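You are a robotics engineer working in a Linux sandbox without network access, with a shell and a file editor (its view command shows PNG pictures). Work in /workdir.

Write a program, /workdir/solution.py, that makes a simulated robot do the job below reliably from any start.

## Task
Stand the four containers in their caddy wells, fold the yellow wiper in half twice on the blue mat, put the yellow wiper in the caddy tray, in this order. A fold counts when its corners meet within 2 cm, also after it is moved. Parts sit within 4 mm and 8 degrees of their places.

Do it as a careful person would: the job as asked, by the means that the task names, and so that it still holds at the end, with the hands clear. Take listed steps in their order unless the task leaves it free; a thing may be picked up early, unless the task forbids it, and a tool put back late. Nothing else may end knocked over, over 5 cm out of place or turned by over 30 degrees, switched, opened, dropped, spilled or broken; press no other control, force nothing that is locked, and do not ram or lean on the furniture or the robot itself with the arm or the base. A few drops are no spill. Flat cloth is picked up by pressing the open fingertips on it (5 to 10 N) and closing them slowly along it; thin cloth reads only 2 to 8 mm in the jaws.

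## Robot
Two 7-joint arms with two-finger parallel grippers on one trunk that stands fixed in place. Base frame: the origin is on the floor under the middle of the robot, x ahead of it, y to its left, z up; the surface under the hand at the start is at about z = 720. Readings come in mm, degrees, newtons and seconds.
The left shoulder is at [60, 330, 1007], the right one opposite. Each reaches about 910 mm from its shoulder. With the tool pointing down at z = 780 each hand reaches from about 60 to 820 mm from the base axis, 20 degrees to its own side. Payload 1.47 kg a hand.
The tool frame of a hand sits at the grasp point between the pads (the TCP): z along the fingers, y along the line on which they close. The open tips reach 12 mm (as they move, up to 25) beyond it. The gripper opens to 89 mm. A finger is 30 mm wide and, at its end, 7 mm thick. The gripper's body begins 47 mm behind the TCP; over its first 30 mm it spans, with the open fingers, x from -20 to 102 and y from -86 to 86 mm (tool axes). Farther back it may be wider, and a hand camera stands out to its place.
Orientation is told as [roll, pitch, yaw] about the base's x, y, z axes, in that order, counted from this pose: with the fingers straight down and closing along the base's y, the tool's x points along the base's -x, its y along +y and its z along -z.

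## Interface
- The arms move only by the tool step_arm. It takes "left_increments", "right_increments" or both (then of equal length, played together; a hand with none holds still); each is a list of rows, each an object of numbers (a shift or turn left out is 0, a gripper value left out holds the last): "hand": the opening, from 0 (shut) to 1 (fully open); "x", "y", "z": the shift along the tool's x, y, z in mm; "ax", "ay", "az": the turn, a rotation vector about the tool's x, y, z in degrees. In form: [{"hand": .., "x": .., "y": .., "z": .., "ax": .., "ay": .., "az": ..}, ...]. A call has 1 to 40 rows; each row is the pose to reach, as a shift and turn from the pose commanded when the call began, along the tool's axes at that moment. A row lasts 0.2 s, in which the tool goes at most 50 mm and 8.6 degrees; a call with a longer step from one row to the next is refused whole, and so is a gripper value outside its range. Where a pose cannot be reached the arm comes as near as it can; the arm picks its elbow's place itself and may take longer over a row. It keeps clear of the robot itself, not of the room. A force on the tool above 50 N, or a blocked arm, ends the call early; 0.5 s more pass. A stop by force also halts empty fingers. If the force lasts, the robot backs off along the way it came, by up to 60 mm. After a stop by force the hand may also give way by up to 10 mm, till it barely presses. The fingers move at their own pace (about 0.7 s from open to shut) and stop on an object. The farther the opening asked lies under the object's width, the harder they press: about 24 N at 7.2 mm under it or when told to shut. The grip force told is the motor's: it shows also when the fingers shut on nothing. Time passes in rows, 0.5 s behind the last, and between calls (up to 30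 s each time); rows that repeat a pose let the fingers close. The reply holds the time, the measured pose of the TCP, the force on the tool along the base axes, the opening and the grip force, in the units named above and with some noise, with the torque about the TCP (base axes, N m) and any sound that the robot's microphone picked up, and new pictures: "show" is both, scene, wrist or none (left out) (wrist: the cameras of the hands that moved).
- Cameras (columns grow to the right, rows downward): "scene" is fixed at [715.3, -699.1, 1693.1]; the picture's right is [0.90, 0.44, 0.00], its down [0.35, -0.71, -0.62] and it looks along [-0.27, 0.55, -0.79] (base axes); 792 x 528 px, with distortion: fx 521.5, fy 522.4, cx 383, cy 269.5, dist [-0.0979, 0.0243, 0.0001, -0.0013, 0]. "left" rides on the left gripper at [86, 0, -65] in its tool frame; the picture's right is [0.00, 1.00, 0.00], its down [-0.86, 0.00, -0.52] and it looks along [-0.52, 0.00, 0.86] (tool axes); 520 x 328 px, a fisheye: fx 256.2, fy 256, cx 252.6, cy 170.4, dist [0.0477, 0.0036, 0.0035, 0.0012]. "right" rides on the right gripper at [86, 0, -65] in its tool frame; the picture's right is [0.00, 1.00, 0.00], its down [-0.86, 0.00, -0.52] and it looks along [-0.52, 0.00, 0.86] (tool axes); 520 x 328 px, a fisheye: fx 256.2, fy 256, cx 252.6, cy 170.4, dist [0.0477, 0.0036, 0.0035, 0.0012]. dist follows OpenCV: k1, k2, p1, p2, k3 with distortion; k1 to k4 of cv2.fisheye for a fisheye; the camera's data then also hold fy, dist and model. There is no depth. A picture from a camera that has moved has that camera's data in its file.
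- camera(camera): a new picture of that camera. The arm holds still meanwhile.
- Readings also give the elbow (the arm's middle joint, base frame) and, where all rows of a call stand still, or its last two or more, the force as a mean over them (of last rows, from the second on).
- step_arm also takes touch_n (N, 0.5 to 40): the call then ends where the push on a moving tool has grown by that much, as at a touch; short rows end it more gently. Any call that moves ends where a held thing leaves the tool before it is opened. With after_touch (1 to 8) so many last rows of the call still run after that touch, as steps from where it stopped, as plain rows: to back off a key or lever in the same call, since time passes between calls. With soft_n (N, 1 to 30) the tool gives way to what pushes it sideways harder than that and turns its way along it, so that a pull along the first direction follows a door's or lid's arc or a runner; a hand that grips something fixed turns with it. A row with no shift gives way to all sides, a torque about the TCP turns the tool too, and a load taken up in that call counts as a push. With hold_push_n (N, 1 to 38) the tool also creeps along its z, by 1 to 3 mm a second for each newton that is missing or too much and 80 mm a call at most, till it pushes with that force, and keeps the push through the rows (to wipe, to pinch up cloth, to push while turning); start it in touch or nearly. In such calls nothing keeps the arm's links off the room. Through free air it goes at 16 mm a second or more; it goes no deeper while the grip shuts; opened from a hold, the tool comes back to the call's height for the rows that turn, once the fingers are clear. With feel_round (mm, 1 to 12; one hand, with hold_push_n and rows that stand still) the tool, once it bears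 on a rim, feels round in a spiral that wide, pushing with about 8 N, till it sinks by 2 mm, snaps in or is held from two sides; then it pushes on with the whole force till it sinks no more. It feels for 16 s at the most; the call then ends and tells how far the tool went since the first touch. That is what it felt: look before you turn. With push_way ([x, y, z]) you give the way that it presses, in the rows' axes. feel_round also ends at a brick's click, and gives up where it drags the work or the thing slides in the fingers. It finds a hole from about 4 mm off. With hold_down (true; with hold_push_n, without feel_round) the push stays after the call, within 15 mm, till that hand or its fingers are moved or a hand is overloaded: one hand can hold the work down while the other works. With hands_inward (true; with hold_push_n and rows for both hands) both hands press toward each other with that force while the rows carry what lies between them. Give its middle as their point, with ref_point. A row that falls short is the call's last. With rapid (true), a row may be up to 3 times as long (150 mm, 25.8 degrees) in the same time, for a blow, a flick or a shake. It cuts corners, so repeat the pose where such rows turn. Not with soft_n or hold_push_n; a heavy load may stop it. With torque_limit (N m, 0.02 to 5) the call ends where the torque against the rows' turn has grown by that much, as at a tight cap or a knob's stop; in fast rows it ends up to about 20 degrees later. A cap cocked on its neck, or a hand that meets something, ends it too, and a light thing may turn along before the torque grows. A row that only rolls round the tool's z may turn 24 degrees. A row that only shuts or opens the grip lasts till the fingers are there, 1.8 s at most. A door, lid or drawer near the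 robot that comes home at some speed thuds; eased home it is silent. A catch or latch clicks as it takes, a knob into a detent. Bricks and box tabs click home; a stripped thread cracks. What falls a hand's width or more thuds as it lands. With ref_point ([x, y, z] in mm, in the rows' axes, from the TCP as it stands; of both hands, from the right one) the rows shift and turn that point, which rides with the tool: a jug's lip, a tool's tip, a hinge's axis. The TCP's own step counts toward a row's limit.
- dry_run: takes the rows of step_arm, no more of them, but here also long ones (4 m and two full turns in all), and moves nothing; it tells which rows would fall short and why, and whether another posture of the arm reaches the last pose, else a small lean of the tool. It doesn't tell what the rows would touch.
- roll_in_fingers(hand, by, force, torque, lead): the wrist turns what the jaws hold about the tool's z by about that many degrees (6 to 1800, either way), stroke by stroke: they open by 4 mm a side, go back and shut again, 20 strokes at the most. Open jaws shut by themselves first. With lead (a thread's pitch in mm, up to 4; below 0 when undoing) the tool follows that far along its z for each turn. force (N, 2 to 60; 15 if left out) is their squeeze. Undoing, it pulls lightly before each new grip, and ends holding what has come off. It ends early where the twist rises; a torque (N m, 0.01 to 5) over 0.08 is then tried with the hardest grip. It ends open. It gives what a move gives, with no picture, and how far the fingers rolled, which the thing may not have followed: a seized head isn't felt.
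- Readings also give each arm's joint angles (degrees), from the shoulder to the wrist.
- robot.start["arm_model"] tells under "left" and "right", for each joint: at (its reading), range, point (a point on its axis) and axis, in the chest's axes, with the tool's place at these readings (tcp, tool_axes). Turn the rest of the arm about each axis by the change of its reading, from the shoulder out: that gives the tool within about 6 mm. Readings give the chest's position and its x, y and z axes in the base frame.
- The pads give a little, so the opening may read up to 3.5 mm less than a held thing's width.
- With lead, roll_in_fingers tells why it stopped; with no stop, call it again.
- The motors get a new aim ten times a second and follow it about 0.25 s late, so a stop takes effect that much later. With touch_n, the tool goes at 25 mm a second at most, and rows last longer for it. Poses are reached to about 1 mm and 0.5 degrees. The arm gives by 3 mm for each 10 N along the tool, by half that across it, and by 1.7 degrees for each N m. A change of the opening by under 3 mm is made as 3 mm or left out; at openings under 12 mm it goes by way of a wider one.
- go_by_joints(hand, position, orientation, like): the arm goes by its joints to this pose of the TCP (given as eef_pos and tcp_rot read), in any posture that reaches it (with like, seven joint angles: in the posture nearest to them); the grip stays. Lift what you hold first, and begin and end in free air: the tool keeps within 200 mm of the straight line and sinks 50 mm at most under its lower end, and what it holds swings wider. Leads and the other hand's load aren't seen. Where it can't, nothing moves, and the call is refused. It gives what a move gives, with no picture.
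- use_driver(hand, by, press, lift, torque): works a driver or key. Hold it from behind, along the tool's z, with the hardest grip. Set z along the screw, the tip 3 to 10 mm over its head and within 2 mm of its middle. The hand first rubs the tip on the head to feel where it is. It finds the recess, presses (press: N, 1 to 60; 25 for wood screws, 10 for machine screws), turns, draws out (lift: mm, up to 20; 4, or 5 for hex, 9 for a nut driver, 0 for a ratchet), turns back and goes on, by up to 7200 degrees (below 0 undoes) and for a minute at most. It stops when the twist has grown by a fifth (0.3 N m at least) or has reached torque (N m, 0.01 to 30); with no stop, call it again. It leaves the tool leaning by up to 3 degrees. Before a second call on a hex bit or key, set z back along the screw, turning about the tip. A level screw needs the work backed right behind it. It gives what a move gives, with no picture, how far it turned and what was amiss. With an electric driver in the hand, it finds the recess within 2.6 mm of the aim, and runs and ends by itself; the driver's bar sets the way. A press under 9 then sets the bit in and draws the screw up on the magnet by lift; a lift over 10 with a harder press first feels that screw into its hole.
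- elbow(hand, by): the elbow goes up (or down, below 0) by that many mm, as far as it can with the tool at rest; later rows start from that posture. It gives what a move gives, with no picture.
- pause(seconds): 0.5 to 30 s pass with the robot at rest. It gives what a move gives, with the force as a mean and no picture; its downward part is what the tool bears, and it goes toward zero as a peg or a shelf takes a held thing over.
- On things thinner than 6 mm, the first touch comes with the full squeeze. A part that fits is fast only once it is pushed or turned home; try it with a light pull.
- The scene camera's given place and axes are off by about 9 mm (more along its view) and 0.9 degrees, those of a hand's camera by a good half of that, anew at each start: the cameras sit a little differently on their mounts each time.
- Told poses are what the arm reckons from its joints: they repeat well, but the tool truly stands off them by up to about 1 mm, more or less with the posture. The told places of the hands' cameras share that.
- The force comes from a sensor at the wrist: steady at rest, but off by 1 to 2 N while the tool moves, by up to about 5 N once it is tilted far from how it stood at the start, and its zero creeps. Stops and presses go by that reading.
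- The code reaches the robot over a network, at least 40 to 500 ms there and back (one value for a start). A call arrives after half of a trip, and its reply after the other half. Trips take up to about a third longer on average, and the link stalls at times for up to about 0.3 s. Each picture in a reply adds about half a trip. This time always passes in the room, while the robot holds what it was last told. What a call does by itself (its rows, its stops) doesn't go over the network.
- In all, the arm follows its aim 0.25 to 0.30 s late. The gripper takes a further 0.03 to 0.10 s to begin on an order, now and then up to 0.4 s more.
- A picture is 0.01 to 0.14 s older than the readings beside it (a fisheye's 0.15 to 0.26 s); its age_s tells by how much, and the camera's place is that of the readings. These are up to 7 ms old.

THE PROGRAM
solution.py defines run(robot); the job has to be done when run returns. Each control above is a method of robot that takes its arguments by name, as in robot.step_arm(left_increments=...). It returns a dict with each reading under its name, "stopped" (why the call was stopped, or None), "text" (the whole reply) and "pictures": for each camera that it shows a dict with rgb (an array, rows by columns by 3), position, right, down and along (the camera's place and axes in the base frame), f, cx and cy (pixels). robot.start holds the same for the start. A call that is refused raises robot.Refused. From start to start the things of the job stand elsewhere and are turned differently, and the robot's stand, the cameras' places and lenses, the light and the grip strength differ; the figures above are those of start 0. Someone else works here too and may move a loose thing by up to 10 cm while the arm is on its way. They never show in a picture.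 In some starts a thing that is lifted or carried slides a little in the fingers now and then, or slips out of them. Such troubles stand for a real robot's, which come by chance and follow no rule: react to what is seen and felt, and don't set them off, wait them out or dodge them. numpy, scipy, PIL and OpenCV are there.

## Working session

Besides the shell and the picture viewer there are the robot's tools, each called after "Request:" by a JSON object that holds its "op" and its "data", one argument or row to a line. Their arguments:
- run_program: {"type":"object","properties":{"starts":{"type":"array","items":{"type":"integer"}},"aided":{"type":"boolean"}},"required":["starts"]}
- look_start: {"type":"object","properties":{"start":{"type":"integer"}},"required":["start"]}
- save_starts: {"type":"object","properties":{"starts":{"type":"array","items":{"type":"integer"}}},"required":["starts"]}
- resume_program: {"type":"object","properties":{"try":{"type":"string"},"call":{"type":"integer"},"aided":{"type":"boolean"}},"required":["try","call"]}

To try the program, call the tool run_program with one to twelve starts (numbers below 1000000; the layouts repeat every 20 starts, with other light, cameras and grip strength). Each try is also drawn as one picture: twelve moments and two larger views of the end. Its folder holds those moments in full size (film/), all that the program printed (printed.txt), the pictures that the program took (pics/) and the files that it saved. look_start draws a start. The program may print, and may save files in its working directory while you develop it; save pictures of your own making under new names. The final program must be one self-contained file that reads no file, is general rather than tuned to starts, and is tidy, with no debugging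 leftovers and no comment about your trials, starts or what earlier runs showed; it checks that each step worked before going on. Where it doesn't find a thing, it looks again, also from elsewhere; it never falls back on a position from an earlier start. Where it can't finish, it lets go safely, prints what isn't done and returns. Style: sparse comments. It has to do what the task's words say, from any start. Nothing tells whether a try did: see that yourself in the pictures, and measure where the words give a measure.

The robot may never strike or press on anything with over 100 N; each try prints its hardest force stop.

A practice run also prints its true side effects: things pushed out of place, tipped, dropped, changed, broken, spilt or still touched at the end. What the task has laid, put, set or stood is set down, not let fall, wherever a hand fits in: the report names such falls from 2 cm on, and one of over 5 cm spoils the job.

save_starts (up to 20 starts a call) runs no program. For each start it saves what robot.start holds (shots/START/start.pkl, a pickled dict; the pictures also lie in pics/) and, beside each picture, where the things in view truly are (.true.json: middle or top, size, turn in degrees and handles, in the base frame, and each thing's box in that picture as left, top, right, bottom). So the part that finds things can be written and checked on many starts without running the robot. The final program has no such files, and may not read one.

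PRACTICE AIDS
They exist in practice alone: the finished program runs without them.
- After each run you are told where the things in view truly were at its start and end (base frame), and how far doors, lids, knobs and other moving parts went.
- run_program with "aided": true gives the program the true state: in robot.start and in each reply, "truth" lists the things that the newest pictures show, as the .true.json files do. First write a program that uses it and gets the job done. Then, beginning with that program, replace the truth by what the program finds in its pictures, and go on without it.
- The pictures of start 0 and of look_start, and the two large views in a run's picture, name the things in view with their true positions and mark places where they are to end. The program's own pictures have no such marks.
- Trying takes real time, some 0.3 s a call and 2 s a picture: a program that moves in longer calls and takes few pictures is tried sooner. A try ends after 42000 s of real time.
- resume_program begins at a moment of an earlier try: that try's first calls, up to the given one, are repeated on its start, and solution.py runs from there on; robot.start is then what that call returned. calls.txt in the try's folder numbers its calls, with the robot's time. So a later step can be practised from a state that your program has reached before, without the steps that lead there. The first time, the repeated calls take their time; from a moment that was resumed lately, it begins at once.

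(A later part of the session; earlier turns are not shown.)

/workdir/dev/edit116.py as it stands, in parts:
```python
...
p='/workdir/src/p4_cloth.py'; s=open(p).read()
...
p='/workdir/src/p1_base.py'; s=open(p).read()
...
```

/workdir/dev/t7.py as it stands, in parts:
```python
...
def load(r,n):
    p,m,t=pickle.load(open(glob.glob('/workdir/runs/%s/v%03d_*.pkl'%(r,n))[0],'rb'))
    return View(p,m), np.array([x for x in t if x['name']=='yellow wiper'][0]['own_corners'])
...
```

```bash
cd /workdir; python3 dev/sum.py 142 46 47 48 49 50 51 | cut -c1-1500
```

```text
== 46: <stopped in row 5 (right hand): the held thing left the tool; the commanded pose is now the measured on> !(a move ended early (stopped in row 5 (right hand): the held ) <stopped in row 6 (right hand): the held thing left the tool; the commanded pose is now the measured on> !(a move ended early (stopped in row 6 (right hand): the held ) seated 4 t362 near224
 | l q0.0 c0:44 w5.2 | b77 r q0.9 c1:5 w2.0 g256 | b65 l q1.3 c0:2 w2.5 g241 | m292/283/276 FLAT t529
 w2.5,2.5 strip flaw 2.9 [[150,0,3],[-149,0,1],[-148,1,3],[147,-1,4]] 7 w5.2,3.5 pinched v59 [[121,71,2],[-112,72,1],[-112,73,2],[118,70,4]]
  P [146.  147.5] stagger 5.50 heel 4.74 d 135.24 true ([[0,1,2,-2],[1,2,-1,-1],[2,4,5,1]],6)
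  M v62 fan 2.83 curl 4.07 true ([[0,1,2,-2],[1,2,-1,-1],[2,4,5,1]],6)
  P [145.5 148.5] stagger 5.50 heel 5.71 d 135.29 true ([[0,1,2,-2],[1,2,-1,-1],[2,4,5,1]],6) w4.8
  P [143.5 143.5] stagger 2.50 heel 4.01 d 121.39 true ([[1,0,-1,-1],[-1,3,0,-2],[6,8,10,5]],6)
  M v67 fan 6.82 curl 4.78 true ([[1,0,-1,-1],[-1,3,0,-2],[6,8,10,5]],6) PASSED 1 REDO 694.10
 | rD q1.0 c2:1 w5.5 w5.5 w3.2 | b44 !(the wiper lies in a bundle 780.50) | l q0.6 c3:5 w2.0 | b72 r q1.2 c2:1 w2.5 g244 | b117 l q1.3 c1:3 w2.5 g247 | b105 r q1.2 c0:1 w2.8 g242 | m288/252/223 w2.5,5.2 | m289/290/294 FLAT t1067
 w2.5,2.5 strip flaw 2.4 [[-147,1,2],[146,0,7],[149,0,1],[-149,-1,1]] 5.50 w6.0,3.5 pinched v81 [[-107,80,2],[105,81,7],[111,81,1],[-113,77,1]]
  P [145.5 147.5] stagger 4.50 heel 6.63 d 134.81 true ([[2,-4,1,1],[-2,-6,3,5],[4,1,3,4]],12)
  M v84 fan 8.73 curl 6.22 true ([[2,-4,1,1],[-2,-6,3,5],[4,1,3,4]],12)
  P [145.5 148. ] stagger 4.50 heel 10.57 d 134.64 true ([[2,-4,1,1],[-2,-6,3,5],[4,1,3,4]],12) w4.8
  P [139.5 143.5] stagger 6.00 heel 15.06 d 119.26 true ([[-1,0,2,-1],[4,-7,-1,4],[11,5,9,9]],12)
  M v89 fan 14.98 curl 8.93 true ([[-1,0,2,-1],[4,-7,-1,4],[11,5,9,9]],12) REDO 1230.70
 | RESULT timeup
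== 47: <stopped in row 2 (left hand): the held thing left the tool; the commanded pose is now the measured one> !(a move ended early (stopped in row 2 (left hand): the held t) !(the swab canister did not go into its well ) seated 4 t306 near275
 | l q0.0 c0:36 w5.5 | b63 r q0.4 c2:5 w3.5 g253 | b74 l q0.5 c3:9 w2.5 g204 | b104 r q0.9 c1:3 w2.5 g360 | b86 lD q1.3 c0:1 w2.8 g220 | b60 !(the wiper cannot be taken where it lies 538.80) | lD q1.1 c3:1 w2.5 | b81 r q1.0 c2:3 w2.5 g209 | m285/276/272 w2.5,5.5 | m288/295/294 FLAT t678
 w2.5,2.5 strip flaw 2.0 [[149,0,4],[-148,-1,1],[-148,2,5],[147,0,5]] 5.50 w10.5,2.8 w4.8,3.5 pinched v76 [[116,64,4],[-118,72,1],[-115,75,5],[116,63,5]]
  P [148.5 154.5] stagger 16.50 heel 24.88 d 135.53 true ([[-7,6,7,-7],[4,-3,-5,4],[3,1,7,1]],17)
  M v79 fan 2.82 curl 5.70 true ([[-7,6,7,-7],[4,-3,-5,4],[3,1,7,1]],17)
  P [148.5 154.5] stagger 14.50 heel 25.85 d 135.56 true ([[-7,6,7,-7],[4,-3,-5,4],[3,1,7,1]],17) w5.2
  P [140.5 145.5] stagger 1.50 heel 29.30 d 119.16 true ([[-5,5,6,-5],[5,-3,-4,2],[6,6,14,5]],16)
  M v84 fan 2.84 curl 8.80 true ([[-5,5,6,-5],[5,-3,-4,2],[6,6,14,5]],16) PASSED 1 REDO 829.10
 | lD q1.0 c1:1 w2.5 | b63 r q0.7 c3:74 w6.5 w3.5 g239 | b39 | b49 !(the wiper lies in a bundle 966.00) | l q0.6 c0:11 w8.5 w3.2 | b56 r q0.6 c1:3 w0.0 w2.5 g224 | b107 l q1.3 c2:2 w2.8 g250 | b104 r q1.3 c1:2 w2.5 g230 | m290/245/195 w3.2,2.8 | m289/292/289 FLAT t1224
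 w2.5,2.5 strip flaw 4.7 [[-149,-3,5],[-144,1,3],[149,2,11],[145,1,5]] 7 w5.2,5.2 pinched v101 [[-111,67,5],[-104,73,2],[118,70,9],[115,68,4]]
  P [150.5 148. ] stagger 6.50 heel 11.32 d 134.49 true ([[1,-2,1,-1],[4,-8,0,5],[10,7,1,2]],14)
  M v104 fan 15.04 curl 8.81 true ([[1,-2,1,-1],[4,-8,0,5],[10,7,1,2]],14)
  P [151. 148.] stagger 7.50 heel 12.67 d 134.34 true ([[1,-2,1,-1],[4,-8,0,5],[10,7,1,2]],14) w4.0
  P [142.5 145.5] stagger 3.50 heel 9.88 d 123.04 true ([[1,-5,3,1],[4,-5,-1,3],[15,13,5,8]],12)
  M v109 fan 6.77 curl 9.83 true ([[1,-5,3,1],[4,-5,-1,3],[15,13,5,8]],12) PASSED 2 REDO 1362.20
 | RESULT timeup
== 48: !(the lens fluid vial slipped ) !(the duster can slipped ) !(the duster can slipped ) seated 4 t360 near224
 | l q0.0 c3:22 w2.0 | b78 r q1.2 c1:2 w2.3 g325 | b103 l q1.3 c2:2 w2.3 g251 | m286/263/251 w2.3,2.3 | m292/291/289 FLAT t535
 w2.3,3.2 strip flaw 2.4 [[-150,-1,1],[-146,2,4],[150,-1,4],[145,0,1]] 7 w5.2,4.4 pinched v77 [[-114,74,1],[-97,80,4],[121,72,4],[117,72,1]]
  P [149.5 148.5] stagger 8.50 heel 8.69 d 133.90 true ([[3,-3,0,0],[6,-11,1,4],[5,12,1,3]],19)
  M v80 fan 18.85 curl 9.03 true ([[3,-3,0,0],[6,-11,1,4],[5,12,1,3]],19) REDO 628.50
 | lD q1.0 c2:3 w1.2 w4.0 | b65 r q0.0 c0:63 w4.8 g309 | b92 r q1.3 c0:2 w3.6 g243 | b117 l q1.3 c3:3 w2.3 g243 | b111 r q1.2 c2:3 w2.3 g243 | b114 l q1.3 c1:0 w2.3 g246 | b101 r q1.3 c0:3 w3.2 g252 | !(a pleat does not come out 975.20) | lD q1.2 c3:3 w2.0 | b62 r q0.6 c1:1 w2.3 g368 | b81 lD q1.2 c2:2 w4.4 w4.0 g225 | b49 | b57 r q0.5 c3:5 w2.9 g218 | b61 l q0.5 c0:13 w13.3 w6.0 g227 | b48 !(the wiper lies in a bundle 1285.70) | l q0.7 c1:108 w3.2 | b51 !(the wiper lies in a bundle 1340.70) | lD q0.6 c3:119 w6.8 w4.4 w5.6 | RESULT timeup
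== 49: seated 4 t224 near274
 | l q0.0 c0:36 w3.3 | b55 !(the wiper lies in a bundle 271.20) | l q0.8 c2:2 w3.3 | b83 r q1.2 c1:2 w2.3 g239 | m287/275/267 w6.9,5.9 | m290/288/293 FLAT t429
 w2.3,2.3 strip flaw 4.2 [[-149,-3,1],[-145,0,1],[151,1,5],[143,2,5]] 5.50 w5.0,4.0 pinched v56 [[-113,72,1],[-103,73,1],[120,68,5],[114,71,5]]
  P [151.  148.5] stagger 8.00 heel 12.78 d 133.89 true ([[4,-2,-1,-2],[3,-8,1,5],[5,6,1,2]],13)
  M v59 fan 2.77 curl 4.19 true ([[4,-2,-1,-2],[3,-8,1,5],[5,6,1,2]],13)
  P [151.  149.5] stagger 7.50 heel 12.05 d 133.77 true ([[4,-2,-1,-2],[3,-8,1,5],[5,6,1,2]],13) w4.3
  P [140.  142.5] stagger 3.50 heel 6.24 d 124.61 true ([[3,-9,5,0],[1,-12,7,4],[10,10,6,8]],23)
  M v64 fan 7.64 curl 4.70 true ([[3,-9,5,0],[1,-12,7,4],[10,10,6,8]],23) PASSED 1 REDO 568.00
 | lD q1.0 c2:3 w2.3 | b59 r q1.2 c3:1 w2.3 g230 | b74 l q0.1 c1:34 w5.6 g265 | b88 l q1.3 c2:2 w3.6 g225 | b96 r q0.8 c0:48 w5.9 w5.3 w5.9 g268 | b65 r q0.2 c1:9 w3.6 g231 | b56 l q0.4 c2:9 w6.3 g235 | !(a pleat does not come out 947.20) | lD q1.0 c3:8 w2.0 <stopped in row 13 (left hand): the held thing left the tool; the commanded pose is now the measured on> !(a move ended early (stopped in row 13 (left hand): the held ) | l q0.4 c3:48 w9.9 w6.9 w8.2 | b84 r q1.0 c2:90 w3.6 g220 | b82 l q0.6 c0:23 w4.0 g269 | b53 | b70 r q0.6 c2:3 w2.6 g327 | b68 l q0.8 c1:6 w1.7 w0.7 !(the fingers gathered no cloth 1292.20) | lD q1.2 c1:6 w1.3 w2.0 | RESULT timeup
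== 50: <stopped in row 8 (right hand): the held thing left the tool; the commanded pose is now the measured on> !(a move ended early (stopped in row 8 (right hand): the held ) !(the duster can slipped ) !(the rinse bottle cannot be taken where it lies ) !(the rinse bottle cannot be taken where it lies ) !(the rinse bottle cannot be taken where it lies ) !(the rinse bottle cannot be taken where it lies ) !(the rinse bottle is not in the fingers ) !(the rinse bottle cannot be taken where it lies ) !(the rinse bottle cannot be taken where it lies ) !(the rinse bottle cannot be taken where it lies ) !(the rinse bottle cannot be taken where it lies ) !(the rinse bottle cannot be taken where it lies ) !(the rinse bottle cannot be taken where it lies ) seated 3 t624 near274
 RESULT False 630.50
== 51: !(the swab canister did not go into its well ) seated 4 t254 near225
 | l q0.0 c0:28 w7.2 | b58 r q1.0 c2:2 w2.4 g207 | b84 l q1.3 c3:3 w5.5 w5.5 g224 | m288/256/256 w4.3,4.8 | m291/293/291 FLAT t462
 w2.4,2.4 strip flaw 2.8 [[149,0,1],[-149,0,1],[-148,2,6],[148,-1,3]] 5.50 w5.2,6.0 pinched v57 [[113,79,1],[-117,71,1],[-115,73,6],[112,79,3]]
  P [158.5 149.5] stagger 7.50 heel 2.82 d 134.69 true ([[-1,1,1,-2],[-10,21,-2,-8],[2,1,10,1]],30)
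  M v60 fan 30.44 curl 9.34 true ([[-1,1,1,-2],[-10,21,-2,-8],[2,1,10,1]],30) REDO 550.70
 | lD q1.0 c2:9 w5.5 w5.5 w2.4 | b59 r q0.0 c3:42 w6.0 g290 | b85 r q0.7 c0:1 w2.9 g336 | b85 l q1.2 c3:2 w2.4 g231 | m291/285/278 FLAT t794
 w2.4,2.4 strip flaw 3.3 [[-152,0,1],[142,1,3],[150,1,7],[-139,-2,21]] 7 w6.5,3.6 pinched v69 [[-116,72,1],[111,70,2],[116,71,7],[-101,71,18]]
  P [156.5 147.5] stagger 5.50 heel 3.85 d 135.45 true ([[7,-3,1,-5],[15,-4,-6,-6],[1,5,2,21]],31)
  M v72 fan 23.75 curl 15.60 true ([[7,-3,1,-5],[15,-4,-6,-6],[1,5,2,21]],31) REDO 888.00
 | lD q1.0 c1:10 w4.3 w5.5 w5.2 | b81 r q0.0 c1:84 w2.4 g288 | b94 r q1.3 c0:2 w6.8 g185 | b98 l q1.3 c1:2 w2.4 g230 | b96 r q1.3 c2:2 w2.9 g232 | b93 l q1.1 c3:1 w2.4 g235 | b99 r q1.3 c0:3 w4.3 w2.4 g221 | !(a pleat does not come out 1279.60) | lD q1.2 c1:4 w1.9 | b69 r q1.0 c0:72 w5.2 g221 | RESULT timeup
```

```bash
cd /workdir; cut -c1-230 runs/142_start50/log.txt | sed -n 1,175p | tail -130
```

```text
  sag 0
  sag 0
  set True 0.20 [-0.1  0.1 -1.7]
  see duster can [291.1 256.6] 0.37 ('v24', [-76.9, -103.4])
  over rinse bottle [449.8 226.2] 0.99 ('v24', [0.8, 0.2])
  near rinse bottle [449.8 226.4] 0.99 ('v25', [0.8, 0.4]) yaw 270.00 gap 63.63
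  grip right 49.10 21.0 [ 0.  -0.1  0.2]
  route [[449.0, 227.0, 884.0, 270.0, 0.0, 0.0], [504.0, -16.0, 884.0, 270.0, 0.0, 0.0], [560.0, -258.0, 884.0, 270.0, 0.0, 0.0]]
  sag 0
  SHORT stopped in row 8 (right hand): the held thing left the tool; the commanded pose is now the measured one [[379, 550, 1020, 180, 0, 0], [562, -260, 884, 270, 0, 0]] t 141.10
TROUBLE a move ended early (stopped in row 8 (right hand): the held thing left the tool; the comma [ 379.3  549.9 1020.2  179.9   -0.1    0. ] [ 561.5 -259.5  883.8  270.     0.1    0.3] 141.10
  seated? rinse bottle [  6.  -11.4] 0.24
  seated? rinse bottle [-15.6 -20. ] 0.24
  lying? rinse bottle [ 617.9 -335. ] 323.00 0.84 ('v30', [-4.1, -1.0])
STAND duster can 164.60
  over duster can [369.3 358.7] 0.90 ('v31', [1.3, -1.3])
  near duster can [369.6 358.7] 0.89 ('v32', [1.6, -1.3]) yaw 180.00 gap 100.00
  grip left 40.30 22.7 [0.  0.1 0.2]
  route [[369.0, 359.0, 830.0, 180.0, 0.0, 0.0], [357.0, 322.0, 830.0, 180.0, 0.0, 0.0], [345.0, 285.0, 830.0, 180.0, 0.0, 0.0]]
  sag 17
TROUBLE the duster can slipped [369.5 358.6 830.3 179.6   0.2  -0.3] [ 378.8 -478.4 1021.3  179.7   -0.3    0.2] 180.80
  seated? duster can [-16. -16.] 0.00
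  see duster can [368.3 358.3] 0.95 ('v36', [0.3, -0.7])
STAND duster can 191.30
  over duster can [367.4 357.4] 0.78 ('v37', [-0.6, -1.6])
  near duster can [367.4 357.4] 0.79 ('v38', [-0.6, -1.6]) yaw 120.00 gap 100.00
  grip left 40.80 23.6 [0.1 0.1 0.6]
  route [[367.0, 358.0, 830.0, 120.0, 0.0, 0.0], [356.0, 321.0, 830.0, 120.0, 0.0, 0.0], [345.0, 285.0, 830.0, 120.0, 0.0, 0.0]]
  sag 0
  sag 0
  set True 0.70 [-0.1  0.4  0.5]
  over duster can [347.2 286.4] 0.87 ('v42', [1.2, 0.4])
  near duster can [347.4 287. ] 0.94 ('v43', [1.4, 1.0]) yaw 210.00 gap 100.00
  grip right 40.80 22.5 [ 0.5 -0.3  0.4]
  route [[348.0, 287.0, 880.0, 210.0, 0.0, 0.0], [510.0, -344.0, 880.0, 240.0, 0.0, 0.0], [560.0, -376.0, 880.0, 270.0, 0.0, 0.0]]
  sag 0
  sag 0
  caddy [-0.1 -0.2 -0. ] 0.38
  down True [-0.4 -0.4  5.7  0.   0.2  0.3] [-0.5  0.   1.1]
STAND rinse bottle 252.50
  lying? rinse bottle [ 684.4 -371.1] 161.00 0.93 ('v48', [62.4, -37.1])
  lying? rinse bottle [ 626.7 -341.9] 320.00 0.99 ('v49', [4.7, -7.9])
  lying? rinse bottle [ 685.9 -365.9] 170.00 0.97 ('v50', [63.9, -31.9])
TROUBLE the rinse bottle cannot be taken where it lies [ 381.2  550.3 1020.3  179.9   -0.2   -0.2] [ 625.8 -342.1  899.5  320.     0.1    0.1] 268.50
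  seated? rinse bottle [-3.3 -7.6] 0.23
  lying? rinse bottle [ 601.3 -314.8] 295.00 0.95 ('v52', [-20.7, 19.2])
STAND rinse bottle 283.30
  lying? rinse bottle [ 611.2 -322.5] 313.00 0.68 ('v53', [-10.8, 11.5])
TROUBLE the rinse bottle cannot be taken where it lies [ 381.2  550.3 1020.3  179.9   -0.2   -0.2] [ 601.2 -314.3  900.2  295.2    0.1    0.1] 288.90
  seated? rinse bottle [-4.1 -7.3] 0.24
  lying? rinse bottle [ 625.  -336.3] 316.00 0.88 ('v55', [3.0, -2.3])
STAND rinse bottle 302.80
  lying? rinse bottle [ 686.1 -365.7] 168.00 0.94 ('v56', [64.1, -31.7])
  lying? rinse bottle [ 626.3 -341.6] 322.00 0.99 ('v57', [4.3, -7.6])
  lying? rinse bottle [ 685.6 -366.5] 168.00 0.97 ('v58', [63.6, -32.5])
TROUBLE the rinse bottle cannot be taken where it lies [ 381.2  550.3 1020.3  179.9   -0.2   -0.2] [ 625.9 -341.3  900.3  322.     0.2    0.2] 321.70
  seated? rinse bottle [-0.1  6.8] 0.24
  seated? rinse bottle [ 15.7 -21.1] 0.16
  seated? rinse bottle [-16. -16.] 0.00
  seated? rinse bottle [-16. -16.] 0.00
  seated? rinse bottle [-16. -16.] 0.00
  seated? rinse bottle [-10.6 -17.5] 0.24
  lying? rinse bottle [ 599.8 -315.4] 298.00 0.94 ('v65', [-22.2, 18.6])
STAND rinse bottle 363.20
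  lying? rinse bottle [ 611.9 -322.4] 313.00 0.70 ('v66', [-10.1, 11.6])
TROUBLE the rinse bottle cannot be taken where it lies [ 380.4  550.  1019.8  180.1    0.1   -0.2] [ 599.8 -315.6  899.5  297.9    0.1   -0.2] 368.80
  seated? rinse bottle [0.9 6.6] 0.24
  seated? rinse bottle [ 14.6 -21. ] 0.16
  seated? rinse bottle [-16. -16.] 0.00
  seated? rinse bottle [-16. -16.] 0.00
  seated? rinse bottle [-16. -16.] 0.00
  seated? rinse bottle [-10.  -17.8] 0.24
  lying? rinse bottle [ 625.  -336.3] 315.00 0.88 ('v73', [3.0, -2.3])
STAND rinse bottle 405.10
  lying? rinse bottle [ 612.3 -317.6] 314.00 0.79 ('v74', [-9.7, 16.4])
  lying? rinse bottle [ 611.  -319.5] 312.00 0.76 ('v75', [-11.0, 14.5])
TROUBLE the rinse bottle is not in the fingers [ 381.2  549.5 1020.6  179.9   -0.3   -0.2] [ 611.7 -320.   814.9  312.1   -0.2   -0.1] 420.20
  seated? rinse bottle [10.7 10.4] 0.20
  lying? rinse bottle [ 618.6 -334.6] 324.00 0.82 ('v77', [-3.4, -0.6])
STAND rinse bottle 433.00
  lying? rinse bottle [ 614.3 -315.6] 314.00 0.81 ('v78', [-7.7, 18.4])
  lying? rinse bottle [ 612.5 -319.5] 314.00 0.75 ('v79', [-9.5, 14.5])
TROUBLE the rinse bottle cannot be taken where it lies [ 381.2  549.6 1020.6  179.9   -0.3   -0.2] [ 614.8 -316.   900.5  314.     0.     0. ] 440.90
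  seated? rinse bottle [11.  10.9] 0.20
  lying? rinse bottle [ 618.2 -334.9] 324.00 0.83 ('v81', [-3.8, -0.9])
STAND rinse bottle 452.80
  lying? rinse bottle [ 613.9 -316.9] 313.00 0.77 ('v82', [-8.1, 17.1])
  lying? rinse bottle [ 610.  -319.9] 310.00 0.70 ('v83', [-12.0, 14.1])
TROUBLE the rinse bottle cannot be taken where it lies [ 381.2  549.5 1020.6  179.9   -0.3   -0.2] [ 614.  -316.9  900.   312.9    0.1    0. ] 460.70
  seated? rinse bottle [-4.7 -7.6] 0.24
  lying? rinse bottle [ 602.8 -314.4] 294.00 0.91 ('v85', [-19.2, 19.6])
STAND rinse bottle 474.80
  lying? rinse bottle [ 611.  -322.7] 313.00 0.73 ('v86', [-11.0, 11.3])
TROUBLE the rinse bottle cannot be taken where it lies [ 381.2  549.5 1020.6  179.9   -0.3   -0.2] [ 602.2 -314.5  899.9  293.9    0.    -0.1] 480.30
  seated? rinse bottle [-4.1 -7.2] 0.24
  lying? rinse bottle [ 625.  -336.3] 316.00 0.89 ('v88', [3.0, -2.3])
STAND rinse bottle 494.20
  lying? rinse bottle [ 686.1 -365.7] 168.00 0.95 ('v89', [64.1, -31.7])
  lying? rinse bottle [ 626.3 -341.6] 322.00 1.00 ('v90', [4.3, -7.6])
  lying? rinse bottle [ 684.8 -366.6] 164.00 0.96 ('v91', [62.8, -32.6])
TROUBLE the rinse bottle cannot be taken where it lies [ 381.2  549.5 1020.6  179.9   -0.3   -0.2] [ 626.2 -341.9  900.1  321.9   -0.1    0. ] 512.90
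  seated? rinse bottle [2.7 5.2] 0.24
  seated? rinse bottle [ 14.6 -20.6] 0.16
  seated? rinse bottle [-16. -16.] 0.00
  seated? rinse bottle [-16. -16.] 0.00
  seated? rinse bottle [-16. -16.] 0.00
  seated? rinse bottle [-4.7 -7.2] 0.24
  lying? rinse bottle [ 625.  -336.3] 316.00 0.89 ('v98', [3.0, -2.3])
STAND rinse bottle 553.60
  lying? rinse bottle [ 686.6 -366.4] 167.00 0.96 ('v99', [64.6, -32.4])
  lying? rinse bottle [ 626.9 -341.2] 323.00 0.99 ('v100', [4.9, -7.2])
  lying? rinse bottle [ 685.1 -367.2] 169.00 0.96 ('v101', [63.1, -33.2])
TROUBLE the rinse bottle cannot be taken where it lies [ 379.7  549.5 1020.2  180.     0.3   -0.1] [ 626.7 -341.4  898.9  323.2   -0.1    0.3] 572.40
  seated? rinse bottle [0.2 6.8] 0.24
  seated? rinse bottle [ 15.3 -20.8] 0.16
  seated? rinse bottle [-16. -16.] 0.00
  seated? rinse bottle [-16. -16.] 0.00
  seated? rinse bottle [-16. -16.] 0.00
  seated? rinse bottle [ -9.9 -17.8] 0.24
  lying? rinse bottle [ 601.8 -314.4] 294.00 0.97 ('v108', [-20.2, 19.6])
STAND rinse bottle 613.50
  lying? rinse bottle [ 611.6 -322.2] 316.00 0.71 ('v109', [-10.4, 11.8])
TROUBLE the rinse bottle cannot be taken where it lies [ 379.8  549.7 1020.   179.9    0.2    0. ] [ 601.9 -314.5  900.1  294.1    0.1   -0.1] 619.10
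  caddy [-0.7 -0.5 -0. ] 0.69
  seated? lens fluid vial [-1.8 -1.1] 0.99
  seated? swab canister [-0.3 -1.3] 0.96
  seated? duster can [-0.3 -1.3] 0.97
CLOTH 3 624.60 479.99 [ 420.7 -339.9    0.1]
RESULT False 630.50
wall 722.63
```

View /workdir/runs/142_start50/film.png

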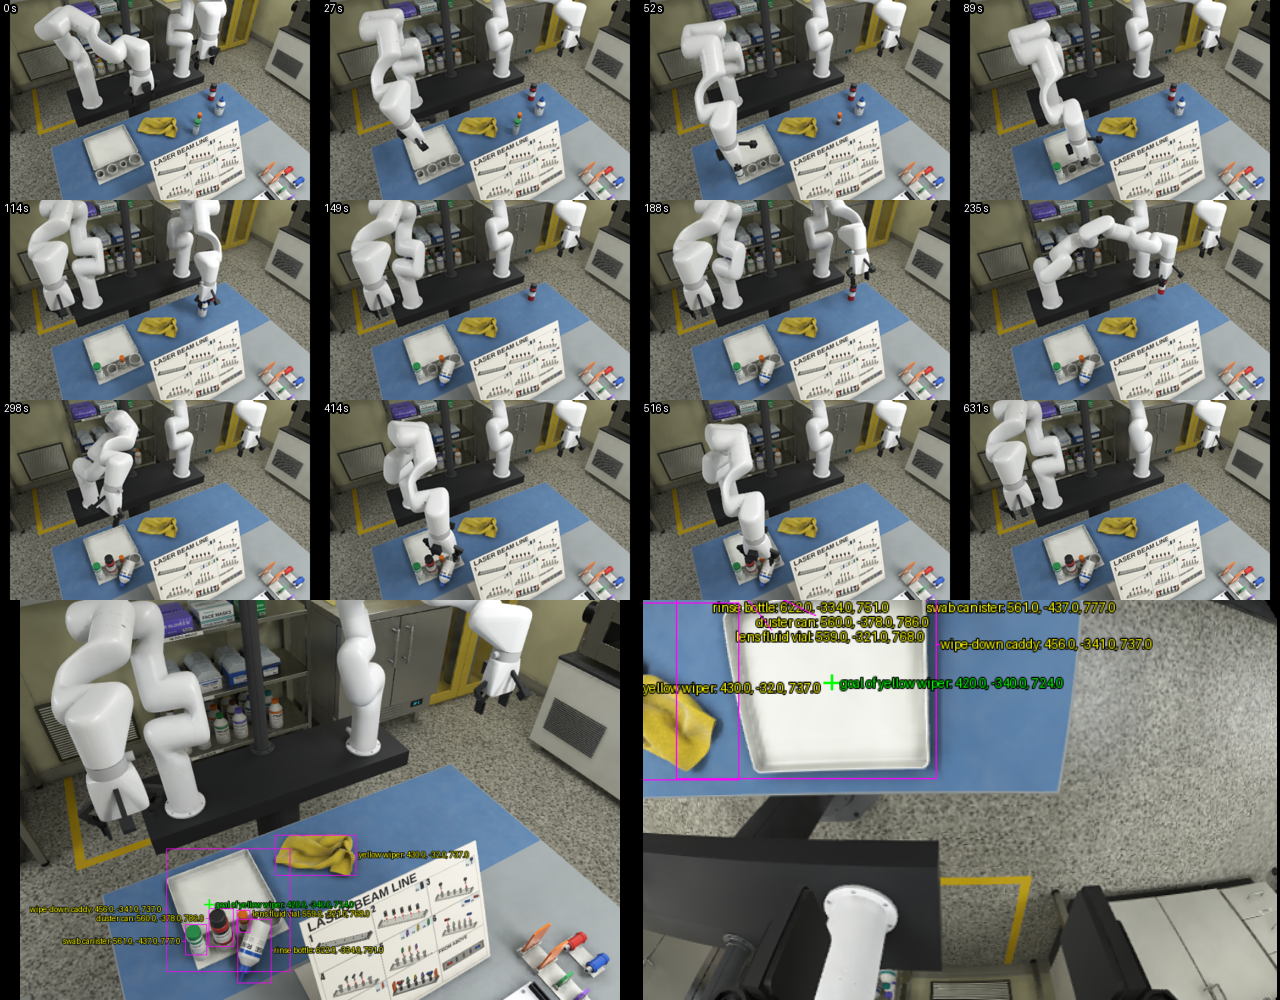

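```bash
cd /workdir; cat > dev/moved.py <<'E'
import pickle,glob,sys,numpy as np
for d in sorted(glob.glob('/workdir/runs/%s_start*'%sys.argv[1])):
    last={}
    for f in sorted(glob.glob(d+'/v*.pkl')):
        T=pickle.load(open(f,'rb'))[2] or []
        for t in T:
            if t['name'] in ('laser line leaflet','wipe-down caddy'):
                c=np.array(t['centre']); n=t['name']
                if n in last and np.abs(c-last[n][0]).max()>1.5: print(d[-11:],n,last[n][1],'->',f.split('/')[-1],last[n][0],c)
                last[n]=c,f.split('/')[-1]
E
python3 dev/moved.py 142; python3 dev/moved.py 138;  python3 dev/moved.py 137
```

```text
142_start42 laser line leaflet v054_right.pkl -> v055_right.pkl [ 841. -150.  853.] [ 856. -151.  853.]
142_start42 laser line leaflet v056_right.pkl -> v057_right.pkl [ 856. -151.  853.] [ 862. -150.  853.]
142_start42 laser line leaflet v057_right.pkl -> v058_right.pkl [ 862. -150.  853.] [ 867. -149.  853.]
142_start47 laser line leaflet v052_right.pkl -> v053_right.pkl [791. -50. 853.] [795. -49. 853.]
142_start49 wipe-down caddy v013_right.pkl -> v018_right.pkl [ 456. -290.  737.] [ 456. -292.  737.]
142_start51 laser line leaflet v041_right.pkl -> v042_right.pkl [ 741. -100.  853.] [744. -99. 853.]
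138_start20 wipe-down caddy v027_right.pkl -> v028_right.pkl [ 456. -291.  737.] [ 512. -241.  737.]
138_start38 wipe-down caddy v044_right.pkl -> v045_right.pkl [ 406. -390.  737.] [ 430. -301.  737.]
138_start38 laser line leaflet v067_right.pkl -> v070_right.pkl [ 741. -100.  853.] [782. -97. 853.]
138_start39 laser line leaflet v038_right.pkl -> v039_right.pkl [ 741. -150.  853.] [ 746. -148.  853.]
```

```bash
cd /workdir; python3 dev/cm.py 250 142_start42; cat dev/cm.py | head -30
```

```text
import sys,glob,cv2,numpy as np
# cm.py size pattern [pattern..] : one row of cloth top views per run folder
S=int(sys.argv[1]); rows=[]
for pat in sys.argv[2:]:
    pat,_,sl=pat.partition('@')
    for d in sorted(glob.glob('/workdir/runs/'+pat+('' if 'start' in pat else '_*'))):
        f=sorted(glob.glob(d+'/c*.png'))
        if sl: f=eval('f['+sl+']')
        ims=[cv2.resize(cv2.imread(x),(S,S),interpolation=cv2.INTER_AREA) for x in f]
        n=1560//S
        for i in range(0,len(ims),n):
            r=np.hstack((ims[i:i+n]+[ims[0]*0]*n)[:n]); cv2.putText(r,d.split('start')[-1],(3,S-5),0,.5,(255,0,255),2); rows.append(r)
im=np.vstack(rows); w=np.flatnonzero(im.any((0,2))).max()+1
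cv2.imwrite('/workdir/dev/m.png',im[:,:w])
```

View /workdir/dev/m.png

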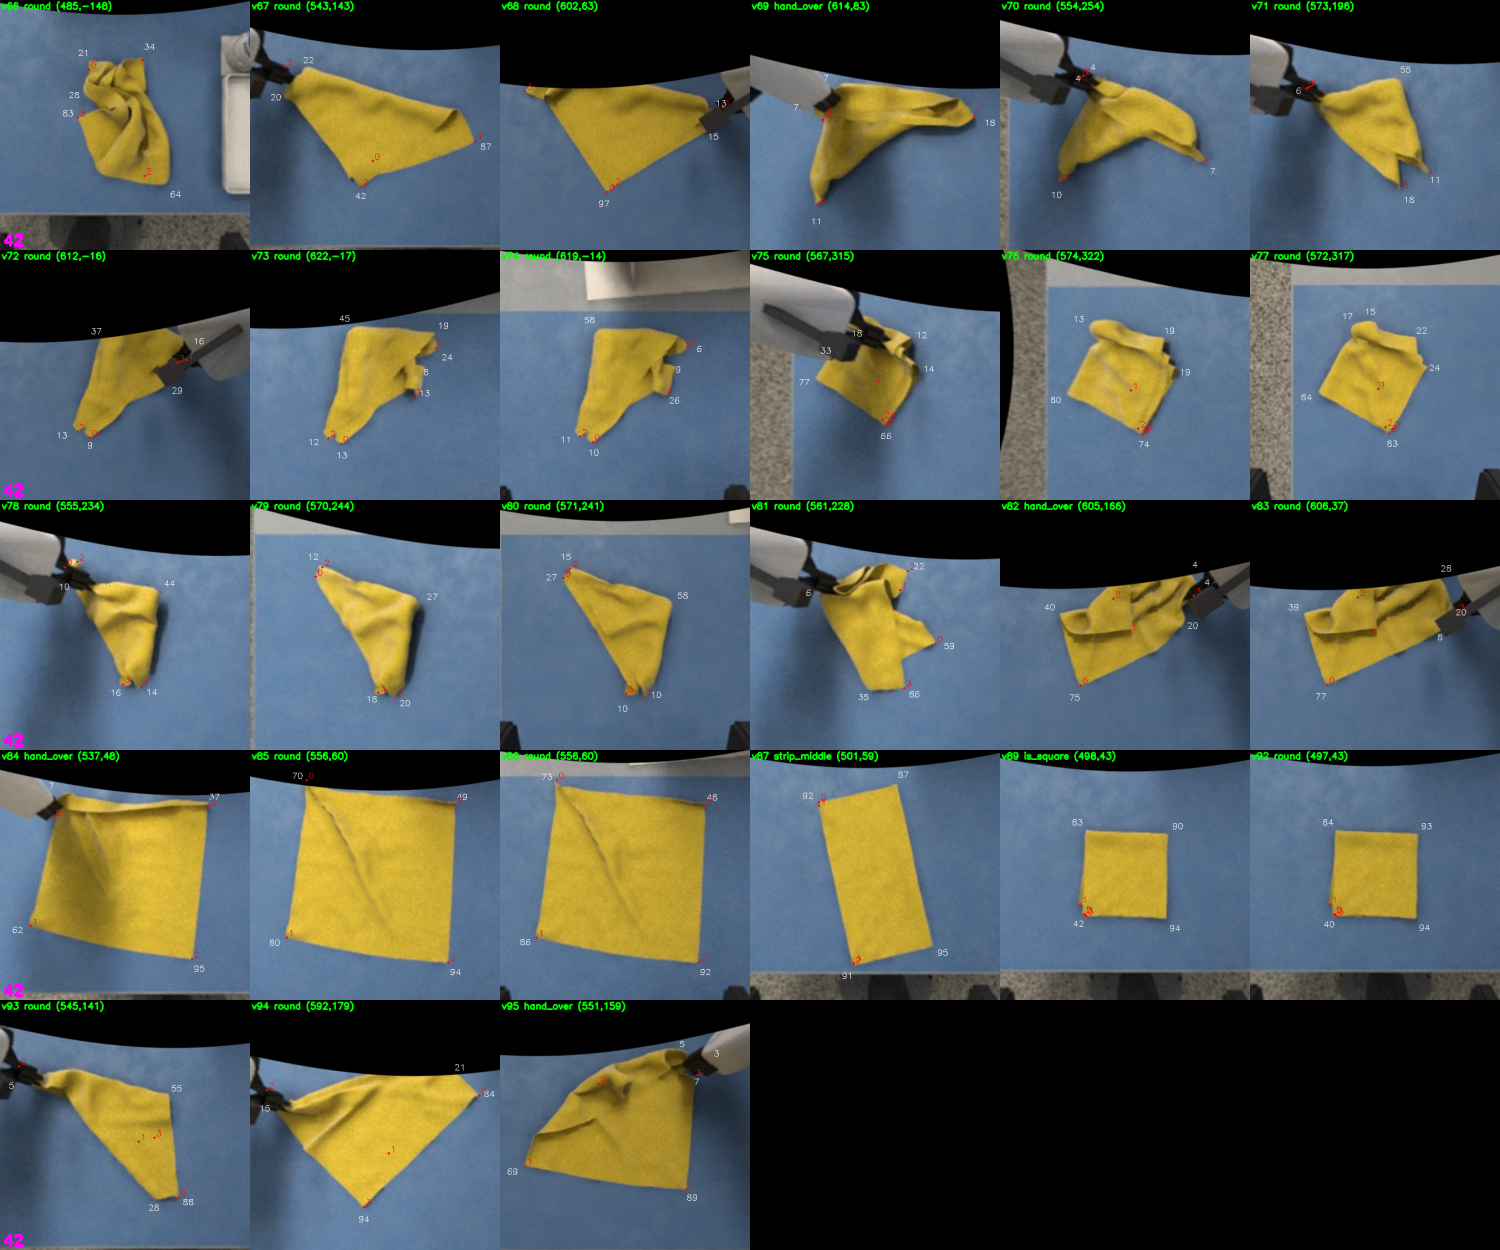

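```bash
cd /workdir; grep -n -B12 -A22 "v54'" runs/142_start42/log.txt | cut -c1-200; echo ------; grep -B10 -A6 "v52'" runs/142_start47/log.txt | cut -c1-200; echo -----;  grep -B6 -A12 "v39'\|v40'\|v41'\|v42'" runs/142_start51/log.txt | cut -c1-200; echo ----; grep -B6 -A8 "v67'\|v68'\|v69'" runs/138_start38/log.txt | cut -c1-200
```

```text
65-  sag 7
66-  route [[608.0, -535.0, 881.0, 270.0, 0.0, 0.0], [680.0, -500.0, 881.0, 295.0, 0.0, 0.0], [695.0, -285.0, 881.0, 320.0, 0.0, 0.0]]
67-  sag 7
68-  sag 7
69-  set True 6.90 [ 0.7 -0.9 -0.2]
70-  caddy [-0.   0.3  0.2] 0.64
71-TROUBLE the swab canister did not go into its well [ 380.4  548.6 1019.8  180.2   -0.2    0. ] [ 470.1 -495.7 1004.   270.1   15.1    0.3] 298.50
72-  seated? swab canister [-18.5  21.5] 0.16
73-  seated? swab canister [-7.5 21.5] 0.08
74-  lying? swab canister [ 646.6 -322.8] 26.00 1.00 ('v52', [-50.4, -36.8])
75-STAND swab canister 314.80
76-  lying? swab canister [ 709.9 -276. ] 34.00 1.00 ('v53', [12.9, 10.0])
77:  lying? swab canister [ 743.2 -241.3] 233.00 1.00 ('v54', [46.2, 44.7])
78-  lying? swab canister [ 732.9 -268.7] 193.00 1.00 ('v55', [35.9, 17.3])
79-TROUBLE the swab canister cannot be taken where it lies [ 379.5  550.1 1020.1  180.2   -0.2    0. ] [ 743.  -242.   900.6   52.7    0.1   -0.1] 330.10
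80-  seated? swab canister [-16. -16.] 0.00
81-  lying? swab canister [ 657.6 -196.4] 274.00 0.34 ('v57', [-39.4, 89.6])
82-  see swab canister [ 696.5 -286.1] 0.98 ('v57', [-0.5, -0.1])
83-STAND swab canister 342.20
84-  over swab canister [ 696.  -284.8] 0.95 ('v58', [-1.0, 1.2])
85-  near swab canister [ 695.5 -284.6] 0.96 ('v59', [-1.5, 1.4]) yaw 320.00 gap 20.60
86-  grip right 32.00 27.7 [ 0.4 -1.   0.1]
87-  route [[696.0, -284.0, 874.0, 320.0, 0.0, 0.0], [680.0, -529.0, 874.0, 295.0, 0.0, 0.0], [610.0, -535.0, 874.0, 270.0, 0.0, 0.0]]
88-  sag 0
89-  sag 1
90-  caddy [ 0.9  0.6 -0.1] 0.20
91-  down True [ 0.5  0.1 27.1  0.  -0.3  0.2] [ 0.3 -0.8 -0.1]
92-  sag 42
93-  caddy [-0.4 -0.   0. ] 0.62
94-  seated? lens fluid vial [1.3 0.8] 0.98
95-  seated? swab canister [-0.5 -0.7] 0.93
96-  seated? duster can [-0.3 -1.1] 0.94
97-  seated? rinse bottle [0.8 0.3] 0.98
98-CLOTH 4 380.80 530.37 [ 470.6 -439.3   -0. ]
99-ROUND 0 t 380.80 {}
------
  sag 5
  route [[561.0, -436.0, 879.0, 270.0, 0.0, 0.0], [630.0, -398.0, 879.0, 300.0, 0.0, 0.0], [645.0, -180.0, 879.0, 330.0, 0.0, 0.0]]
  sag 5
  sag 5
  set True 4.40 [ 0.2 -0.3  0.1]
  caddy [-0.1 -0.1  0.1] 0.67
TROUBLE the swab canister did not go into its well [ 381.1  549.  1020.1  179.9    0.     0. ] [ 420.9 -394.2 1005.6  270.1   15.     0. ] 251.10
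  seated? swab canister [-13.3  -9.2] 0.08
  seated? swab canister [-20.9   9.8] 0.24
  seated? swab canister [-16. -16.] 0.00
  see swab canister [ 646.7 -179.5] 0.98 ('v52', [0.7, 0.5])
STAND swab canister 275.10
  over swab canister [ 645.6 -179.5] 0.94 ('v53', [-0.4, 0.5])
  near swab canister [ 645.3 -179.2] 0.97 ('v54', [-0.7, 0.8]) yaw 330.00 gap 22.39
  grip right 32.00 27.3 [-0.2  0.2  0.1]
  route [[645.0, -179.0, 874.0, 330.0, 0.0, 0.0], [630.0, -427.0, 874.0, 300.0, 0.0, 0.0], [560.0, -435.0, 874.0, 270.0, 0.0, 0.0]]
  sag 1
-----
  set True 8.40 [0.2 0.2 0.5]
  caddy [-0.5 -0.4  0.1] 0.69
TROUBLE the swab canister did not go into its well [ 379.8  549.9 1019.8  180.     0.2    0.1] [ 372.  -447.5 1005.1  270.3   15.2   -0.3] 193.60
  seated? swab canister [-21.5   7.8] 0.24
  seated? swab canister [-5.5 14.8] 0.08
  seated? swab canister [-16. -16.] 0.00
  see swab canister [ 596.6 -223.8] 0.99 ('v41', [0.6, 0.2])
STAND swab canister 219.30
  over swab canister [ 595.6 -223.7] 0.97 ('v42', [-0.4, 0.3])
  near swab canister [ 595.7 -223.4] 0.98 ('v43', [-0.3, 0.6]) yaw 330.00 gap 22.74
  grip right 31.90 26.7 [0.  0.3 0.2]
  route [[595.0, -224.0, 874.0, 330.0, 0.0, 0.0], [580.0, -475.0, 874.0, 300.0, 0.0, 0.0], [511.0, -486.0, 874.0, 270.0, 0.0, 0.0]]
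  sag 0
  sag 1
  caddy [-0.1 -0.5  0.1] 0.23
  down True [ 0.5  0.1  0.3  0.  -0.1  0.1] [-0.4  0.2  0.5]
  caddy [-0.6 -0.4  0.3] 0.60
  seated? duster can [ 0.5 -1.3] 0.95
  seated? rinse bottle [ 2.1 -0.4] 0.98
  seated? swab canister [ 1.  -1.5] 0.96
  seated? lens fluid vial [ 0.9 -0.6] 0.98
----
```

```bash
cd /workdir; python3 - <<'E'
import pickle,glob,numpy as np
np.set_printoptions(precision=2,suppress=True)
for run,ns in (('142_start42',range(52,60)),('142_start47',range(50,55)),('142_start51',range(39,44)),('138_start38',range(66,72)),('138_start39',range(37,41))):
    for n in ns:
        f=glob.glob('runs/%s/v%03d*'%(run,n))[0]; p,m,T=pickle.load(open(f,'rb'))
        print(run,n,f[-9:-4],np.array(p['position']),np.array(p['along']),np.array(p['down']),[ (t['centre'],t.get('size')) for t in T if 'leaflet' in t['name']])
E
```

```text
142_start42 52 right [ 746.7 -225.7 1050.6] [-0.12 -0.17 -0.98] [-0.56 -0.8   0.21] [([841.0, -150.0, 853.0], [420.0, 193.0, 265.0])]
142_start42 53 right [ 568.6 -361.6  964.2] [ 0.47  0.23 -0.85] [0.76 0.38 0.52] [([841.0, -150.0, 853.0], [420.0, 193.0, 265.0])]
142_start42 54 right [ 638.2 -325.3  964.3] [ 0.43  0.29 -0.86] [0.71 0.48 0.52] [([841.0, -150.0, 853.0], [420.0, 193.0, 265.0])]
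142_start42 55 right [ 691.  -311.9  965.7] [ 0.31  0.41 -0.86] [0.52 0.68 0.52] [([856.0, -151.0, 853.0], [420.0, 193.0, 265.0])]
142_start42 56 right [ 519.5 -376.9 1049.4] [-0.07  0.2  -0.98] [-0.34  0.92  0.21] [([856.0, -151.0, 853.0], [420.0, 193.0, 265.0])]
142_start42 57 right [ 861.4 -232.5 1049.2] [-0.21 -0.01 -0.98] [-0.98  0.    0.21] [([862.0, -150.0, 853.0], [420.0, 193.0, 265.0])]
142_start42 58 right [ 629.7 -230.2  966.3] [ 0.4  -0.32 -0.86] [ 0.66 -0.55  0.51] [([867.0, -149.0, 853.0], [420.0, 193.0, 265.0])]
142_start42 59 right [ 629.  -229.4  920.3] [ 0.4  -0.34 -0.85] [ 0.65 -0.55  0.52] [([867.0, -149.0, 853.0], [420.0, 193.0, 265.0])]
142_start47 50 right [ 520.6 -300.  1051.1] [-0.21  0.   -0.98] [-0.98  0.    0.21] []
142_start47 51 _left [ 520.8   60.1 1049.7] [-0.21 -0.   -0.98] [-0.98 -0.    0.21] [([791.0, -50.0, 853.0], [420.0, 193.0, 265.0])]
142_start47 52 right [ 702.5 -133.9 1051.1] [-0.12 -0.17 -0.98] [-0.56 -0.8   0.21] [([791.0, -50.0, 853.0], [420.0, 193.0, 265.0])]
142_start47 53 right [ 571.4 -137.5  965.4] [ 0.45 -0.26 -0.86] [ 0.74 -0.43  0.51] [([795.0, -49.0, 853.0], [420.0, 193.0, 265.0])]
142_start47 54 right [ 569.1 -135.9  921.1] [ 0.45 -0.26 -0.86] [ 0.74 -0.43  0.52] [([795.0, -49.0, 853.0], [420.0, 193.0, 265.0])]
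142_start51 39 right [ 471.6 -149.2 1050.5] [-0.21 -0.   -0.98] [-0.98  0.    0.21] [([741.0, -100.0, 853.0], [420.0, 193.0, 265.0])]
142_start51 40 _left [ 470.8   59.8 1049.6] [-0.21 -0.   -0.98] [-0.98  0.    0.21] [([741.0, -100.0, 853.0], [420.0, 193.0, 265.0])]
142_start51 41 right [ 653.8 -181.8 1049.8] [-0.12 -0.17 -0.98] [-0.56 -0.8   0.21] [([741.0, -100.0, 853.0], [420.0, 193.0, 265.0])]
142_start51 42 right [ 520.4 -181.3  965.6] [ 0.45 -0.26 -0.86] [ 0.74 -0.43  0.52] [([744.0, -99.0, 853.0], [420.0, 193.0, 265.0])]
142_start51 43 right [ 520.1 -180.6  920.8] [ 0.45 -0.26 -0.86] [ 0.74 -0.43  0.52] [([744.0, -99.0, 853.0], [420.0, 193.0, 265.0])]
138_start38 66 right [494.3 -17.1 871.2] [ 0.33 -0.4  -0.86] [ 0.55 -0.66  0.52] [([741.0, -100.0, 853.0], [420.0, 193.0, 265.0])]
138_start38 67 right [494.7 -17.5 937.8] [ 0.33 -0.4  -0.86] [ 0.55 -0.66  0.52] [([741.0, -100.0, 853.0], [420.0, 193.0, 265.0])]
138_start38 68 right [ 508.9 -397.7  936.2] [ 0.   -0.52 -0.85] [-0.   -0.85  0.52] []
138_start38 69 right [ 509.9 -397.3  931.1] [-0.   -0.52 -0.86] [ 0.   -0.86  0.52] []
138_start38 70 right [ 617.1 -184.3  966.6] [ 0.4  -0.33 -0.86] [ 0.66 -0.55  0.52] [([782.0, -97.0, 853.0], [420.0, 193.0, 265.0])]
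138_start38 71 right [ 418.1 -376.3 1050. ] [-0.07  0.2  -0.98] [-0.34  0.92  0.21] []
138_start39 37 right [ 471.1 -149.1 1048.4] [-0.21 -0.   -0.98] [-0.98 -0.    0.21] [([741.0, -150.0, 853.0], [420.0, 193.0, 265.0])]
138_start39 38 right [ 652.8 -226.5 1048.9] [-0.12 -0.17 -0.98] [-0.57 -0.8   0.21] [([741.0, -150.0, 853.0], [420.0, 193.0, 265.0])]
138_start39 39 right [ 532.6 -231.3  963. ] [ 0.4  -0.33 -0.86] [ 0.66 -0.54  0.52] [([746.0, -148.0, 853.0], [420.0, 193.0, 265.0])]
138_start39 40 right [ 531.5 -231.4  901.7] [ 0.4  -0.33 -0.86] [ 0.65 -0.55  0.52] [([746.0, -148.0, 853.0], [420.0, 193.0, 265.0])]
```

```bash
cd /workdir; python3 dev/cm.py 195 142_start48@9:26 142_start51@19: 142_start45@:30
```

```text
(no output)
```

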